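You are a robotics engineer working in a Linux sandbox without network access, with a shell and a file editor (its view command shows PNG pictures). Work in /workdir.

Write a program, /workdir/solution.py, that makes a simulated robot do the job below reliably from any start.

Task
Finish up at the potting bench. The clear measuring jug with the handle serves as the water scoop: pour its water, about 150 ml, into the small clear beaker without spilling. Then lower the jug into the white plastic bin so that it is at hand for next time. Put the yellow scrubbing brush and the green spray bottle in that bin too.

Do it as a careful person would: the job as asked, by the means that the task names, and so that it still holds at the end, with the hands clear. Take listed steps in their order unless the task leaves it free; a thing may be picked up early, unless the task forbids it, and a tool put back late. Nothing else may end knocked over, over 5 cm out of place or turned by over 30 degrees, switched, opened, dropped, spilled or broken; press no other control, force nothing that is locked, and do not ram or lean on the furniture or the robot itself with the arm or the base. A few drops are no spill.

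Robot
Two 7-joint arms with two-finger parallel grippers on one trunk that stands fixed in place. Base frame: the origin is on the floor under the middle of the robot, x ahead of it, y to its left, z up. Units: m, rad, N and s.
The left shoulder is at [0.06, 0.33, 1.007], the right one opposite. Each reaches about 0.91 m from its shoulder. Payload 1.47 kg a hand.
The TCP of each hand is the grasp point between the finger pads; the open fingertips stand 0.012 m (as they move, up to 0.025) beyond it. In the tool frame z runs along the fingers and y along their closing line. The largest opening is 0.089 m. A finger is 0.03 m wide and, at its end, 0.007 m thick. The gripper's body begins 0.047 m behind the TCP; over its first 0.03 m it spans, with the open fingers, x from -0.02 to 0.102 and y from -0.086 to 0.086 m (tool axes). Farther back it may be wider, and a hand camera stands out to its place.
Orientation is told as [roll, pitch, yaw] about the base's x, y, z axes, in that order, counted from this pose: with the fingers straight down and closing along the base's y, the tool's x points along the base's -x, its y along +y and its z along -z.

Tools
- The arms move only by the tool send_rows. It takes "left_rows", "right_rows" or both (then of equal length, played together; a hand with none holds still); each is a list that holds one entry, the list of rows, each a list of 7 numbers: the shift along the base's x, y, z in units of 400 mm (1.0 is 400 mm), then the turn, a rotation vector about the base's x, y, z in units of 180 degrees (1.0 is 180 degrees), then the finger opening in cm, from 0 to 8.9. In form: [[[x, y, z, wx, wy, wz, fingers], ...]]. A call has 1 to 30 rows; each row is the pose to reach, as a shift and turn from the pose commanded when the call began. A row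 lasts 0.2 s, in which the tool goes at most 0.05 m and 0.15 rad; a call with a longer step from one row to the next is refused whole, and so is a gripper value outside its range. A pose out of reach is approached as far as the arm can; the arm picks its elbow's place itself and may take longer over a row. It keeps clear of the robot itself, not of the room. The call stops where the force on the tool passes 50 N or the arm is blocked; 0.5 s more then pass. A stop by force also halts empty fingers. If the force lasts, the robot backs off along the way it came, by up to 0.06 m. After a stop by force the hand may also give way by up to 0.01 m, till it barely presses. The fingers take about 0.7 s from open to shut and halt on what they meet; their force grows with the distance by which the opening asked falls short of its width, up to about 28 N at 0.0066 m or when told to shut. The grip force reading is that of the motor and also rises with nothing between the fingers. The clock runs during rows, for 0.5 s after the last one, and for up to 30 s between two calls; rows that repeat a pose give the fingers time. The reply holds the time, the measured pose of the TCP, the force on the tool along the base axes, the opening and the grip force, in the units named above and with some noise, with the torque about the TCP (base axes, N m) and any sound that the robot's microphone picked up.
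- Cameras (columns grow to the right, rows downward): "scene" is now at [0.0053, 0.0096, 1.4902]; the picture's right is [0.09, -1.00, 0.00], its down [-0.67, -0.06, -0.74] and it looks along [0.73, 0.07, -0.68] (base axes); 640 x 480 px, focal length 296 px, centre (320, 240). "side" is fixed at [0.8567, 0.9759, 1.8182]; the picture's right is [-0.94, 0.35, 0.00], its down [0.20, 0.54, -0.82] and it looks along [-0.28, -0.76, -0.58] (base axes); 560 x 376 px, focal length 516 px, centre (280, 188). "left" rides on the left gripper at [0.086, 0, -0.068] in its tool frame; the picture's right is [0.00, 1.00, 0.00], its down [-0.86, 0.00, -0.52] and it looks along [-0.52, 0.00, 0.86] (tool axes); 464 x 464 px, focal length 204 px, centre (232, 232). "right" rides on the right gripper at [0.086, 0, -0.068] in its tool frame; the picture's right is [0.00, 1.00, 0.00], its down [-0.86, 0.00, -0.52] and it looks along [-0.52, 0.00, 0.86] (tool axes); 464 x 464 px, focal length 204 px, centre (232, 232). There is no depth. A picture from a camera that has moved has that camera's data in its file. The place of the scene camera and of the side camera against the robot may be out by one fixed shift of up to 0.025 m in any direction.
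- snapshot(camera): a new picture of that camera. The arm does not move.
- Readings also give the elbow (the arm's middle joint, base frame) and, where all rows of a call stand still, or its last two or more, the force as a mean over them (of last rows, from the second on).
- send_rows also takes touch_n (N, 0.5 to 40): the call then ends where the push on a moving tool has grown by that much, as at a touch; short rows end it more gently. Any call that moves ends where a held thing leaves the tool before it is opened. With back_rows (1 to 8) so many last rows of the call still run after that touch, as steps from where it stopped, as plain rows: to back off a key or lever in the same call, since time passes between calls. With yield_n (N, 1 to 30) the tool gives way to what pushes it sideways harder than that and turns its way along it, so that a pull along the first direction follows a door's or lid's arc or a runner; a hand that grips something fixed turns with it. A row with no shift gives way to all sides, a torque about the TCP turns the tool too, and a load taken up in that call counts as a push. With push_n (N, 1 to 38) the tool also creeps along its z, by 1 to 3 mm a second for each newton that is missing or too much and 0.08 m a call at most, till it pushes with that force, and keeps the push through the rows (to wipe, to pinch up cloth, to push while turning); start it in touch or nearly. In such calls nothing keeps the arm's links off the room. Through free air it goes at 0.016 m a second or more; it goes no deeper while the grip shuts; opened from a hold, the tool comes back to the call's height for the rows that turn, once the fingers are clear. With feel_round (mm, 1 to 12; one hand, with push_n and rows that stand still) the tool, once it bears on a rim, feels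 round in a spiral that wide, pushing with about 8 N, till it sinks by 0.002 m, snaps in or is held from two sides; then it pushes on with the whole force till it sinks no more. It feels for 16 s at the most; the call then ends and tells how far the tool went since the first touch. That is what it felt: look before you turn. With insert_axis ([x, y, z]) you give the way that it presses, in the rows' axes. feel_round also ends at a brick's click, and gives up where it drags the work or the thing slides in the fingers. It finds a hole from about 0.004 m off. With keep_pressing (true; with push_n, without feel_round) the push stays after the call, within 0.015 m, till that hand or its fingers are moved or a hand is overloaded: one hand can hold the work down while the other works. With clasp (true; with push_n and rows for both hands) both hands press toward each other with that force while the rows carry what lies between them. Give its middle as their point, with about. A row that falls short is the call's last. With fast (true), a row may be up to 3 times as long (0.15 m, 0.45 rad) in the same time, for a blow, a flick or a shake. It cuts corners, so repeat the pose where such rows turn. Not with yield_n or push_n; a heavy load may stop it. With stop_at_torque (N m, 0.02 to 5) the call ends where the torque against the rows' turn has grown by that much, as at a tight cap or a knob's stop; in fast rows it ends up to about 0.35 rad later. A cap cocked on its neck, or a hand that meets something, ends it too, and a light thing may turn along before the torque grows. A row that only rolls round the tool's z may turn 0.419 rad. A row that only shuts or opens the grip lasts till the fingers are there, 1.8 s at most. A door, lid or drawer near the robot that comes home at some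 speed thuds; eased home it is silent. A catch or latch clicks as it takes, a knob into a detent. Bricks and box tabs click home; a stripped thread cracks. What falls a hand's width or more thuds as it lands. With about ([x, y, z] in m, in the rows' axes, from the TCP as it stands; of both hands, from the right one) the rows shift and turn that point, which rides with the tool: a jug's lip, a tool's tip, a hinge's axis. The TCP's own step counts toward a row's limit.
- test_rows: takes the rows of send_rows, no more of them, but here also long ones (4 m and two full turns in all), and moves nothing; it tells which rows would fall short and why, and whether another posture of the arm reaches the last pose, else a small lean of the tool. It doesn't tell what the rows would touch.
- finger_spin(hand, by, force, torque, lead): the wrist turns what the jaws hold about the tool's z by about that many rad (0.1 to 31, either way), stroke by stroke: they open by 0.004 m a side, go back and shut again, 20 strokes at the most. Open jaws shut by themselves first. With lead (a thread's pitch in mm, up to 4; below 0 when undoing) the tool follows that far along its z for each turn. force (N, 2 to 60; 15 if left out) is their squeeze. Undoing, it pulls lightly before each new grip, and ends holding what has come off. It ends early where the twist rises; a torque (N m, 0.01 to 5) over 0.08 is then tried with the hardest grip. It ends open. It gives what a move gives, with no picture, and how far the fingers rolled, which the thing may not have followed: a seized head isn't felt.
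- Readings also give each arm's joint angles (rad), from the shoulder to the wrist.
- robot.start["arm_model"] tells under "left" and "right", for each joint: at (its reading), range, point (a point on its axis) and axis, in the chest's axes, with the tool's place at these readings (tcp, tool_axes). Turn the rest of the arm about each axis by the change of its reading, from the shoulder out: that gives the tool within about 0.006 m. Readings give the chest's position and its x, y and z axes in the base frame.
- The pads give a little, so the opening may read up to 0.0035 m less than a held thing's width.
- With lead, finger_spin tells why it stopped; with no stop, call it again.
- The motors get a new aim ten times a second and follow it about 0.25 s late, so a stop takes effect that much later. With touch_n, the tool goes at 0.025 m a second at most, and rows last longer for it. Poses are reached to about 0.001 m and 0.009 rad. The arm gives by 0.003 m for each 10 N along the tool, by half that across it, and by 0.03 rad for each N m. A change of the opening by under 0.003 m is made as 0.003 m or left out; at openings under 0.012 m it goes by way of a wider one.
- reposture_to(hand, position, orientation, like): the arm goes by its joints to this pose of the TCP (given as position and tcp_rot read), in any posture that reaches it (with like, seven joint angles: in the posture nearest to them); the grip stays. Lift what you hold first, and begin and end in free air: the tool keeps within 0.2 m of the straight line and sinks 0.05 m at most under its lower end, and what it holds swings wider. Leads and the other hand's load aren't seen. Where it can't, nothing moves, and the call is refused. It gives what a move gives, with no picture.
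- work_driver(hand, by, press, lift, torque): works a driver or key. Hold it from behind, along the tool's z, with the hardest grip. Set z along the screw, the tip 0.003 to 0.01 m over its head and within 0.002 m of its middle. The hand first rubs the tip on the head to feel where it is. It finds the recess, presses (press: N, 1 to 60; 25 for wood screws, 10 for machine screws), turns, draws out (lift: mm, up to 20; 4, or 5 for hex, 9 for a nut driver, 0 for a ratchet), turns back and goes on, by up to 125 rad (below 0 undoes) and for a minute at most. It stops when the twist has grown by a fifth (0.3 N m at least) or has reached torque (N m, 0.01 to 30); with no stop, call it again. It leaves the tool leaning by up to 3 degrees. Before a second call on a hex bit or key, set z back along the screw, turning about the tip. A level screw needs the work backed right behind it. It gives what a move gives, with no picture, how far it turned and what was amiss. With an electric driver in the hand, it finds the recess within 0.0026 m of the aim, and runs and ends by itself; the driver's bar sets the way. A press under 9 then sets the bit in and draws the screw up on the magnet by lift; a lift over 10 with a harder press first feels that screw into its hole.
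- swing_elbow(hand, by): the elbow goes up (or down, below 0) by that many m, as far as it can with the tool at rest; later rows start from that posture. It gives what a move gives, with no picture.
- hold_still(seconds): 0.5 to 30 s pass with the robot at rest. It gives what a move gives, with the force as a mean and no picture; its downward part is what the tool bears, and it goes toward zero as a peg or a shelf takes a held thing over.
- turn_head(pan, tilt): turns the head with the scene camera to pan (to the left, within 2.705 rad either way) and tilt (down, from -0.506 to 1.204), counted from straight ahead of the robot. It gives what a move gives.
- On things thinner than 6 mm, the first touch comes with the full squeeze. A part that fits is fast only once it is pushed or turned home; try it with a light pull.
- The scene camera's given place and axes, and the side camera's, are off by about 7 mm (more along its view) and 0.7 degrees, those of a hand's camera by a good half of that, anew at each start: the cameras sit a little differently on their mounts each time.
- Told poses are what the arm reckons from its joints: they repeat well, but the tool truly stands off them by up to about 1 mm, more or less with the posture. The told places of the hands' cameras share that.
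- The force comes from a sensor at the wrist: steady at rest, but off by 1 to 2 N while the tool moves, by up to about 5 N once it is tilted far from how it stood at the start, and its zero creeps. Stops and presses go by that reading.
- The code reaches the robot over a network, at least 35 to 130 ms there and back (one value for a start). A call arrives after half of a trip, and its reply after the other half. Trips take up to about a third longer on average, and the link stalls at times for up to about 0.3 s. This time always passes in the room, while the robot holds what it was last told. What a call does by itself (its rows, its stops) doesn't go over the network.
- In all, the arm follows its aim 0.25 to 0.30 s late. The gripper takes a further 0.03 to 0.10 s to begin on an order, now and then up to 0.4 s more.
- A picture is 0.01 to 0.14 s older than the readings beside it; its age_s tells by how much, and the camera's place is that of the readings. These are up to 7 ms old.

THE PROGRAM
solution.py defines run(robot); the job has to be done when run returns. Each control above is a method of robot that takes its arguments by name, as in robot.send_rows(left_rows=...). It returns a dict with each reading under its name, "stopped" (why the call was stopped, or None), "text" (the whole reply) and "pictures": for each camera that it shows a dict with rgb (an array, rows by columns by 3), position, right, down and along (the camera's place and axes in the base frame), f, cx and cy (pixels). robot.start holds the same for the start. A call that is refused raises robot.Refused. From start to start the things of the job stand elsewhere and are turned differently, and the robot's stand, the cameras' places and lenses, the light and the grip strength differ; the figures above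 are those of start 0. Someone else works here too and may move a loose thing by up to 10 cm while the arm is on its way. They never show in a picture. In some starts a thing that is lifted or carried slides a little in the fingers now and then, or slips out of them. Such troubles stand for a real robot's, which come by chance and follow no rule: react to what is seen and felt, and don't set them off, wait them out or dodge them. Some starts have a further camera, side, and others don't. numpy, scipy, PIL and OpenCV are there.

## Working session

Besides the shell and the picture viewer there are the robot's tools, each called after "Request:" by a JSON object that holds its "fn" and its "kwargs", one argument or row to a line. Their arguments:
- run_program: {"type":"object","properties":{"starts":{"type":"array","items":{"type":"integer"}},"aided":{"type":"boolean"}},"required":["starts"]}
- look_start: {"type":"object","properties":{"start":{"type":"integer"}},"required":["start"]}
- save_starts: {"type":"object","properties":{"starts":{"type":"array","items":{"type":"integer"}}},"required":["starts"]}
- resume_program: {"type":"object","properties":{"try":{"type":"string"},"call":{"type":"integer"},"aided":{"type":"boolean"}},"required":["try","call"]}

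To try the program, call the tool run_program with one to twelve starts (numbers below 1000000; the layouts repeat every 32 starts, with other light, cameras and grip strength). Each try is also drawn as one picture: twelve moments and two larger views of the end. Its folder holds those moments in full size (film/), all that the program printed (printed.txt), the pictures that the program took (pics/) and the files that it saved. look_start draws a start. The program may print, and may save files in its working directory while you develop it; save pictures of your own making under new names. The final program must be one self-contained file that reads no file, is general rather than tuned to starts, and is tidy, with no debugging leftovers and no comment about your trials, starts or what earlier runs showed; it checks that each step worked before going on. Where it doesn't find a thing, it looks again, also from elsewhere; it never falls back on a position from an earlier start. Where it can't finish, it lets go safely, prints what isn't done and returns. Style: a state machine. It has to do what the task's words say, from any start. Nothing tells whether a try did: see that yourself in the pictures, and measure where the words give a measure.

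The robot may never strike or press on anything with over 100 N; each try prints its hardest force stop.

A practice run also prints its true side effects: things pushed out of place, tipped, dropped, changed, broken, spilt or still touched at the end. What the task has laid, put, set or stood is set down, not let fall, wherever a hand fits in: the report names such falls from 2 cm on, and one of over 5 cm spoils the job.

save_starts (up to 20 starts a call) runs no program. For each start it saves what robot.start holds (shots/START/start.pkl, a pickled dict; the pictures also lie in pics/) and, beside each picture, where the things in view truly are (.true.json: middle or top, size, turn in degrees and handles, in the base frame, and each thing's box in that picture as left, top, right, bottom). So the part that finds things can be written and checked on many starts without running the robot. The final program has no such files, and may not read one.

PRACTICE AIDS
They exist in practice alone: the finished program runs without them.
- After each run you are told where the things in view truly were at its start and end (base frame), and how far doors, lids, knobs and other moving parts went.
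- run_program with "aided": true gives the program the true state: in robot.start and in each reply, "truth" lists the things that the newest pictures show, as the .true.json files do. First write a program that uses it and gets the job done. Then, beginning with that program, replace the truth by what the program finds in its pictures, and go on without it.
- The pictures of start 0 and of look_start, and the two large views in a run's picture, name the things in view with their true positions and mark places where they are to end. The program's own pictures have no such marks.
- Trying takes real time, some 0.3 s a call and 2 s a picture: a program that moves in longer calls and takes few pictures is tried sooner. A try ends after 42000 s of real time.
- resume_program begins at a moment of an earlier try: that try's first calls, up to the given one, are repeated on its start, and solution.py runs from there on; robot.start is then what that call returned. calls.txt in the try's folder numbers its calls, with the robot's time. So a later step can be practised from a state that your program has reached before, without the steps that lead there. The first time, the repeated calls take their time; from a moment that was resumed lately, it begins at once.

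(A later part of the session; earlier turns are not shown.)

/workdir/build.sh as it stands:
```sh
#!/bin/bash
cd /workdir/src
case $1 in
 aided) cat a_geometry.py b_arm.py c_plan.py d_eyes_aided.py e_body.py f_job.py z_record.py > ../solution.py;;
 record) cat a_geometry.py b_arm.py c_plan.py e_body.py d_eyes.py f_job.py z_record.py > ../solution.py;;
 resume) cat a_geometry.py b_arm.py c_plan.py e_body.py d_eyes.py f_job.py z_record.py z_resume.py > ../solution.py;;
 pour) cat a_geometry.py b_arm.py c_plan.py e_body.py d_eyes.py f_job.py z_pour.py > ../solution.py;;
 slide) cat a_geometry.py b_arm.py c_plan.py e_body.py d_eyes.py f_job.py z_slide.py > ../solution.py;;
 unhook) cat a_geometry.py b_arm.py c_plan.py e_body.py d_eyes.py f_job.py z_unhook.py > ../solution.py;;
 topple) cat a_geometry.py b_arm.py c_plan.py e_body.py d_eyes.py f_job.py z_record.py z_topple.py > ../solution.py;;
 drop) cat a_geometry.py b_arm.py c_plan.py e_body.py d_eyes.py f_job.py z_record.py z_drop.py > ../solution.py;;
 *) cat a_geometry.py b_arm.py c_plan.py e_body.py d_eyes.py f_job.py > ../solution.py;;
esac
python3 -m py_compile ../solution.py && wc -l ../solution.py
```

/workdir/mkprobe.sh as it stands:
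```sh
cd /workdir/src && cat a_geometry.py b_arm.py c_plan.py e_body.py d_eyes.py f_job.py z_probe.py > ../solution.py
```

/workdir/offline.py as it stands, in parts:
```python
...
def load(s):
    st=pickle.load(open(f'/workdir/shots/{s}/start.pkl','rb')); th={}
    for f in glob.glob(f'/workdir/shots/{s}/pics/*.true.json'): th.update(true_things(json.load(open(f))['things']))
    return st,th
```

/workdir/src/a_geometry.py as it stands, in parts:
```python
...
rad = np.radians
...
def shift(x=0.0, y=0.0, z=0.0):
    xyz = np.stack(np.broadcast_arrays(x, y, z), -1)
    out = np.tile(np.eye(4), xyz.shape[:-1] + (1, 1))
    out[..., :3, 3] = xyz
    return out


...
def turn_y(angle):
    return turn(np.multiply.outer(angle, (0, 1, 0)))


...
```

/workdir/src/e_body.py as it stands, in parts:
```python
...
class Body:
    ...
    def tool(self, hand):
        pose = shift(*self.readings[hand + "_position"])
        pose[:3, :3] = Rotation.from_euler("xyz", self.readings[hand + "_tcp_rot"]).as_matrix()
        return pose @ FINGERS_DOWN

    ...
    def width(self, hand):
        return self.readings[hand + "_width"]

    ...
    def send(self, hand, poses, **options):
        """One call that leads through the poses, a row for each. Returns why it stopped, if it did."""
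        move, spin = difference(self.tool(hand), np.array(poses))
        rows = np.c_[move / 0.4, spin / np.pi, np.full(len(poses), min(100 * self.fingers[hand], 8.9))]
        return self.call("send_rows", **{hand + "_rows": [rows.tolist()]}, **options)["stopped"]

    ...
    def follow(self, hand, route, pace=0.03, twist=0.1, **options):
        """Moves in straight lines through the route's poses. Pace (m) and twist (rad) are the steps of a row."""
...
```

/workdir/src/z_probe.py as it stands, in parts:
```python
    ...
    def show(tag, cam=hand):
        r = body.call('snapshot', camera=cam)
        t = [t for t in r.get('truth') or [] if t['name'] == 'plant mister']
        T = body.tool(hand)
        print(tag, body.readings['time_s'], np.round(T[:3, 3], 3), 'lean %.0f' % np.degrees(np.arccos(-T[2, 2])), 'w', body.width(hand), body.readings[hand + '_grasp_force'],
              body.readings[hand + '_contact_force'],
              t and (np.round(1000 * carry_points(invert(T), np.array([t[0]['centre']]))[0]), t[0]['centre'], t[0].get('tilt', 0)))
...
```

Request:
{"fn": "resume_program", "kwargs": {
  "try": "049_start3490",
  "call": 145,
  "aided": true
}}

```text
start 3490: the program ran to its end; ended at 291 s after 27 calls; force stops 0; side effects: plant mister is still touched; picture: runs/052_start3490/film.png
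truly, at the start (base frame, m): measuring jug middle [0.491, 0.321, 0.972], turned 2.0 degrees; lab beaker middle [0.405, 0.001, 0.947], turned -75.0 degrees; linen basket middle [0.739, -0.129, 0.95], turned -12.0 degrees; bench brush middle [0.446, -0.216, 0.942], turned 32.0 degrees; plant mister middle [0.736, 0.175, 1.012], turned -152.0 degrees
truly, at the end (base frame, m): measuring jug middle [0.728, -0.153, 0.976], turned 51.0 degrees; lab beaker middle [0.405, 0.001, 0.947], turned -75.0 degrees; linen basket middle [0.739, -0.129, 0.95], turned -12.0 degrees; bench brush middle [0.76, -0.035, 0.946], turned 17.0 degrees; plant mister middle [0.694, 0.008, 1.162], turned -151.0 degrees; plant mister trigger middle [0.706, 0.034, 1.231], turned to -0.0 degrees (shut 0.0, open 20.0)
truly, parts that move: plant mister trigger turns from 0 (shut) to 20 (open) degrees: -0 at the start, -0 to -0 on the way, -0 at the end
start 275.8 [0.635 0.206 1.1  ] lean 78 w 0.0321 23.6 [-0.2, -0.5, -5.1] (array([-40.,  -6.,  18.]), [0.646, 0.206, 1.057], 0)
pitched 277.4 [0.635 0.206 1.1  ] lean 97 w 0.0321 24.1 [0.1, -0.6, -5.1] (array([-39.,  -6.,  18.]), [0.657, 0.198, 1.063], 18)
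0 278.4 [0.634 0.206 1.125] lean 98 w 0.0321 24.0 [-0.4, -0.5, -5.5] (array([-39.,  -7.,  18.]), [0.657, 0.198, 1.088], 18)
1 279.3 [0.634 0.205 1.15 ] lean 98 w 0.0321 23.6 [-0.1, -0.5, -5.4] (array([-40.,  -7.,  17.]), [0.657, 0.198, 1.113], 18)
2 280.3 [0.635 0.206 1.175] lean 98 w 0.0321 24.6 [-0.2, -0.6, -5.2] (array([-40.,  -7.,  16.]), [0.656, 0.199, 1.137], 18)
3 281.3 [0.635 0.205 1.2  ] lean 98 w 0.0321 23.3 [-0.2, -0.7, -5.6] (array([-40.,  -7.,  16.]), [0.656, 0.199, 1.163], 18)
4 282.2 [0.64  0.182 1.2  ] lean 98 w 0.0321 23.6 [0.0, 0.1, -5.9] (array([-40.,  -6.,  16.]), [0.66, 0.175, 1.162], 17)
5 283.1 [0.645 0.158 1.2  ] lean 98 w 0.0321 23.8 [0.0, -0.9, -5.7] (array([-40.,  -6.,  15.]), [0.666, 0.151, 1.162], 17)
6 284.8 [0.649 0.134 1.2  ] lean 98 w 0.0321 24.0 [0.0, -0.4, -5.7] (array([-41.,  -6.,  16.]), [0.67, 0.127, 1.162], 17)
7 286.5 [0.655 0.11  1.2  ] lean 98 w 0.0321 23.8 [-0.5, -0.4, -5.4] (array([-40.,  -7.,  14.]), [0.675, 0.105, 1.162], 16)
8 287.6 [0.659 0.087 1.2  ] lean 98 w 0.0321 23.8 [0.1, -0.5, -5.6] (array([-40.,  -7.,  15.]), [0.68, 0.081, 1.162], 16)
9 288.6 [0.664 0.062 1.2  ] lean 98 w 0.0321 24.1 [-0.1, -0.6, -5.8] (array([-40.,  -6.,  14.]), [0.684, 0.056, 1.162], 16)
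10 289.7 [0.669 0.038 1.2  ] lean 98 w 0.0321 23.4 [-0.1, -0.2, -5.4] (array([-40.,  -7.,  15.]), [0.69, 0.032, 1.162], 16)
11 290.8 [0.674 0.014 1.2  ] lean 98 w 0.0321 24.3 [-0.2, -0.7, -5.4] (array([-40.,  -6.,  14.]), [0.694, 0.008, 1.162], 16)
```

```bash
cd /workdir && ./build.sh
```

```text
2114 ../solution.py
```

```bash
cd /workdir && cat > probe_steps.py <<'E'
T = body.tool(hand) @ turn_y(rad(15))
try:
    body.follow(hand, [T, shift(z=0.1) @ T, shift(0.04, -0.19, 0.1) @ T], pace=0.025); show('over')
    body.follow(hand, [shift(z=0.1) @ T, T], pace=0.025); show('back')
except Trouble as t:
    print(t); show('after'); print(body.load(hand))
E
bash mkprobe.sh
```

```text
(no output)
```

Request:
{"fn": "resume_program", "kwargs": {
  "try": "049_start3490",
  "call": 145,
  "aided": true
}}

```text
start 3490: the program ran to its end; ended at 285 s after 4 calls; force stops 0; side effects: plant mister is still touched; picture: runs/053_start3490/film.png
truly, at the start (base frame, m): measuring jug middle [0.491, 0.321, 0.972], turned 2.0 degrees; lab beaker middle [0.405, 0.001, 0.947], turned -75.0 degrees; linen basket middle [0.739, -0.129, 0.95], turned -12.0 degrees; bench brush middle [0.446, -0.216, 0.942], turned 32.0 degrees; plant mister middle [0.736, 0.175, 1.012], turned -152.0 degrees
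truly, at the end (base frame, m): measuring jug middle [0.728, -0.153, 0.976], turned 51.0 degrees; lab beaker middle [0.405, 0.001, 0.947], turned -75.0 degrees; linen basket middle [0.739, -0.129, 0.95], turned -12.0 degrees; bench brush middle [0.76, -0.035, 0.946], turned 17.0 degrees; plant mister middle [0.651, 0.203, 1.058], turned -151.0 degrees; plant mister trigger middle [0.669, 0.224, 1.127], turned to -0.0 degrees (shut 0.0, open 20.0); moss tray middle [0.618, 0.6, 0.918], turned -90.0 degrees
truly, parts that move: plant mister trigger turns from 0 (shut) to 20 (open) degrees: -0 at the start, -0 to -0 on the way, -0 at the end
over 280.4 [0.675 0.016 1.2  ] lean 93 w 0.0321 24.1 [-0.1, -0.5, -5.2] (array([-39.,  -6.,  17.]), [0.694, 0.011, 1.162], 14)
back 284.5 [0.635 0.206 1.099] lean 93 w 0.0321 24.0 [0.2, -0.3, -5.3] (array([-42.,  -7.,  13.]), [0.651, 0.203, 1.058], 9)
```

Request:
{"fn": "resume_program", "kwargs": {
  "try": "049_start3490",
  "call": 145,
  "aided": true
}}

```text
start 3490: the program ran to its end; ended at 285 s after 4 calls; force stops 0; side effects: plant mister is still touched; picture: runs/054_start3490/film.png
truly, at the start (base frame, m): measuring jug middle [0.491, 0.321, 0.972], turned 2.0 degrees; lab beaker middle [0.405, 0.001, 0.947], turned -75.0 degrees; linen basket middle [0.739, -0.129, 0.95], turned -12.0 degrees; bench brush middle [0.446, -0.216, 0.942], turned 32.0 degrees; plant mister middle [0.736, 0.175, 1.012], turned -152.0 degrees
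truly, at the end (base frame, m): measuring jug middle [0.728, -0.153, 0.976], turned 51.0 degrees; lab beaker middle [0.405, 0.001, 0.947], turned -75.0 degrees; linen basket middle [0.739, -0.129, 0.95], turned -12.0 degrees; bench brush middle [0.76, -0.035, 0.946], turned 17.0 degrees; plant mister middle [0.651, 0.202, 1.058], turned -151.0 degrees; plant mister trigger middle [0.669, 0.223, 1.127], turned to -0.0 degrees (shut 0.0, open 20.0); moss tray middle [0.618, 0.6, 0.918], turned -90.0 degrees
truly, parts that move: plant mister trigger turns from 0 (shut) to 20 (open) degrees: -0 at the start, -0 to -0 on the way, -0 at the end
over 280.4 [0.675 0.016 1.2  ] lean 93 w 0.0321 24.1 [-0.1, -0.5, -5.2] (array([-39.,  -6.,  17.]), [0.694, 0.011, 1.162], 14)
back 284.5 [0.635 0.205 1.1  ] lean 93 w 0.0321 24.0 [-0.1, -0.3, -5.5] (array([-43.,  -7.,  13.]), [0.651, 0.202, 1.058], 9)
```

Request:
{"fn": "resume_program", "kwargs": {
  "try": "049_start3490",
  "call": 145,
  "aided": true
}}

```text
start 3490: the program ran to its end; ended at 285 s after 4 calls; force stops 0; side effects: plant mister is still touched; picture: runs/055_start3490/film.png
truly, at the start (base frame, m): measuring jug middle [0.491, 0.321, 0.972], turned 2.0 degrees; lab beaker middle [0.405, 0.001, 0.947], turned -75.0 degrees; linen basket middle [0.739, -0.129, 0.95], turned -12.0 degrees; bench brush middle [0.446, -0.216, 0.942], turned 32.0 degrees; plant mister middle [0.736, 0.175, 1.012], turned -152.0 degrees
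truly, at the end (base frame, m): measuring jug middle [0.728, -0.153, 0.976], turned 51.0 degrees; lab beaker middle [0.405, 0.001, 0.947], turned -75.0 degrees; linen basket middle [0.739, -0.129, 0.95], turned -12.0 degrees; bench brush middle [0.76, -0.035, 0.946], turned 17.0 degrees; plant mister middle [0.651, 0.202, 1.058], turned -151.0 degrees; plant mister trigger middle [0.669, 0.223, 1.127], turned to -0.0 degrees (shut 0.0, open 20.0); moss tray middle [0.618, 0.6, 0.918], turned -90.0 degrees
truly, parts that move: plant mister trigger turns from 0 (shut) to 20 (open) degrees: -0 at the start, -0 to -0 on the way, -0 at the end
over 280.4 [0.675 0.017 1.2  ] lean 93 w 0.0321 24.1 [-0.3, -0.3, -5.6] (array([-39.,  -7.,  18.]), [0.695, 0.011, 1.162], 14)
back 284.5 [0.635 0.205 1.1  ] lean 93 w 0.0321 24.0 [-0.1, -0.4, -5.4] (array([-43.,  -7.,  13.]), [0.651, 0.202, 1.058], 9)
```

```bash
cd /workdir && ./build.sh
```

```text
2114 ../solution.py
```

```bash
cd /workdir && cat > probe_steps.py <<'E'
show('start')
for k, step in enumerate([(0, 0, 0.025)] * 4 + [(0, 0.02, 0)] * 2):
    why = body.send(hand, [shift(*step) @ body.tool(hand) @ turn_y(0.14 * (k < 2))])
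    show(f'{k} {why}')
    if body.width(hand) < 0.002: break
E
bash mkprobe.sh
```

```text
(no output)
```

Request:
{"fn": "resume_program", "kwargs": {
  "try": "049_start3490",
  "call": 145,
  "aided": true
}}

```text
start 3490: the program ran to its end; ended at 282 s after 13 calls; force stops 0; side effects: plant mister is still touched; picture: runs/056_start3490/film.png
truly, at the start (base frame, m): measuring jug middle [0.491, 0.321, 0.972], turned 2.0 degrees; lab beaker middle [0.405, 0.001, 0.947], turned -75.0 degrees; linen basket middle [0.739, -0.129, 0.95], turned -12.0 degrees; bench brush middle [0.446, -0.216, 0.942], turned 32.0 degrees; plant mister middle [0.736, 0.175, 1.012], turned -152.0 degrees
truly, at the end (base frame, m): measuring jug middle [0.728, -0.153, 0.976], turned 51.0 degrees; lab beaker middle [0.405, 0.001, 0.947], turned -75.0 degrees; linen basket middle [0.739, -0.129, 0.95], turned -12.0 degrees; bench brush middle [0.76, -0.035, 0.946], turned 17.0 degrees; plant mister middle [0.655, 0.239, 1.161], turned -151.0 degrees; plant mister trigger middle [0.667, 0.264, 1.23], turned to -0.0 degrees (shut 0.0, open 20.0)
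truly, parts that move: plant mister trigger turns from 0 (shut) to 20 (open) degrees: -0 at the start, -0 to -0 on the way, -0 at the end
start 275.8 [0.635 0.206 1.1  ] lean 78 w 0.0321 23.6 [-0.2, -0.5, -5.1] (array([-40.,  -6.,  18.]), [0.646, 0.206, 1.057], 0)
0 None 276.8 [0.635 0.206 1.125] lean 85 w 0.0321 24.1 [-0.3, -0.2, -5.9] (array([-40.,  -6.,  18.]), [0.651, 0.203, 1.084], 7)
1 None 277.8 [0.635 0.206 1.149] lean 94 w 0.0321 24.0 [-0.2, -0.6, -6.3] (array([-39.,  -7.,  17.]), [0.655, 0.2, 1.111], 15)
2 None 278.8 [0.634 0.205 1.175] lean 94 w 0.0321 23.6 [-0.6, -0.6, -5.1] (array([-39.,  -7.,  19.]), [0.656, 0.199, 1.137], 15)
3 None 279.8 [0.634 0.205 1.2  ] lean 94 w 0.0321 24.6 [-0.5, -0.3, -5.4] (array([-39.,  -7.,  18.]), [0.655, 0.199, 1.162], 15)
4 None 280.9 [0.634 0.226 1.2  ] lean 94 w 0.0321 24.2 [-0.1, -0.6, -5.8] (array([-40.,  -7.,  17.]), [0.655, 0.22, 1.161], 15)
5 None 282.0 [0.635 0.245 1.199] lean 94 w 0.0321 23.6 [-0.1, -0.3, -5.6] (array([-40.,  -6.,  18.]), [0.655, 0.239, 1.161], 15)
```

```bash
cd /workdir && ./build.sh && cmp solution.py old/solution_v13_plain.py
```

```text
2114 ../solution.py
```

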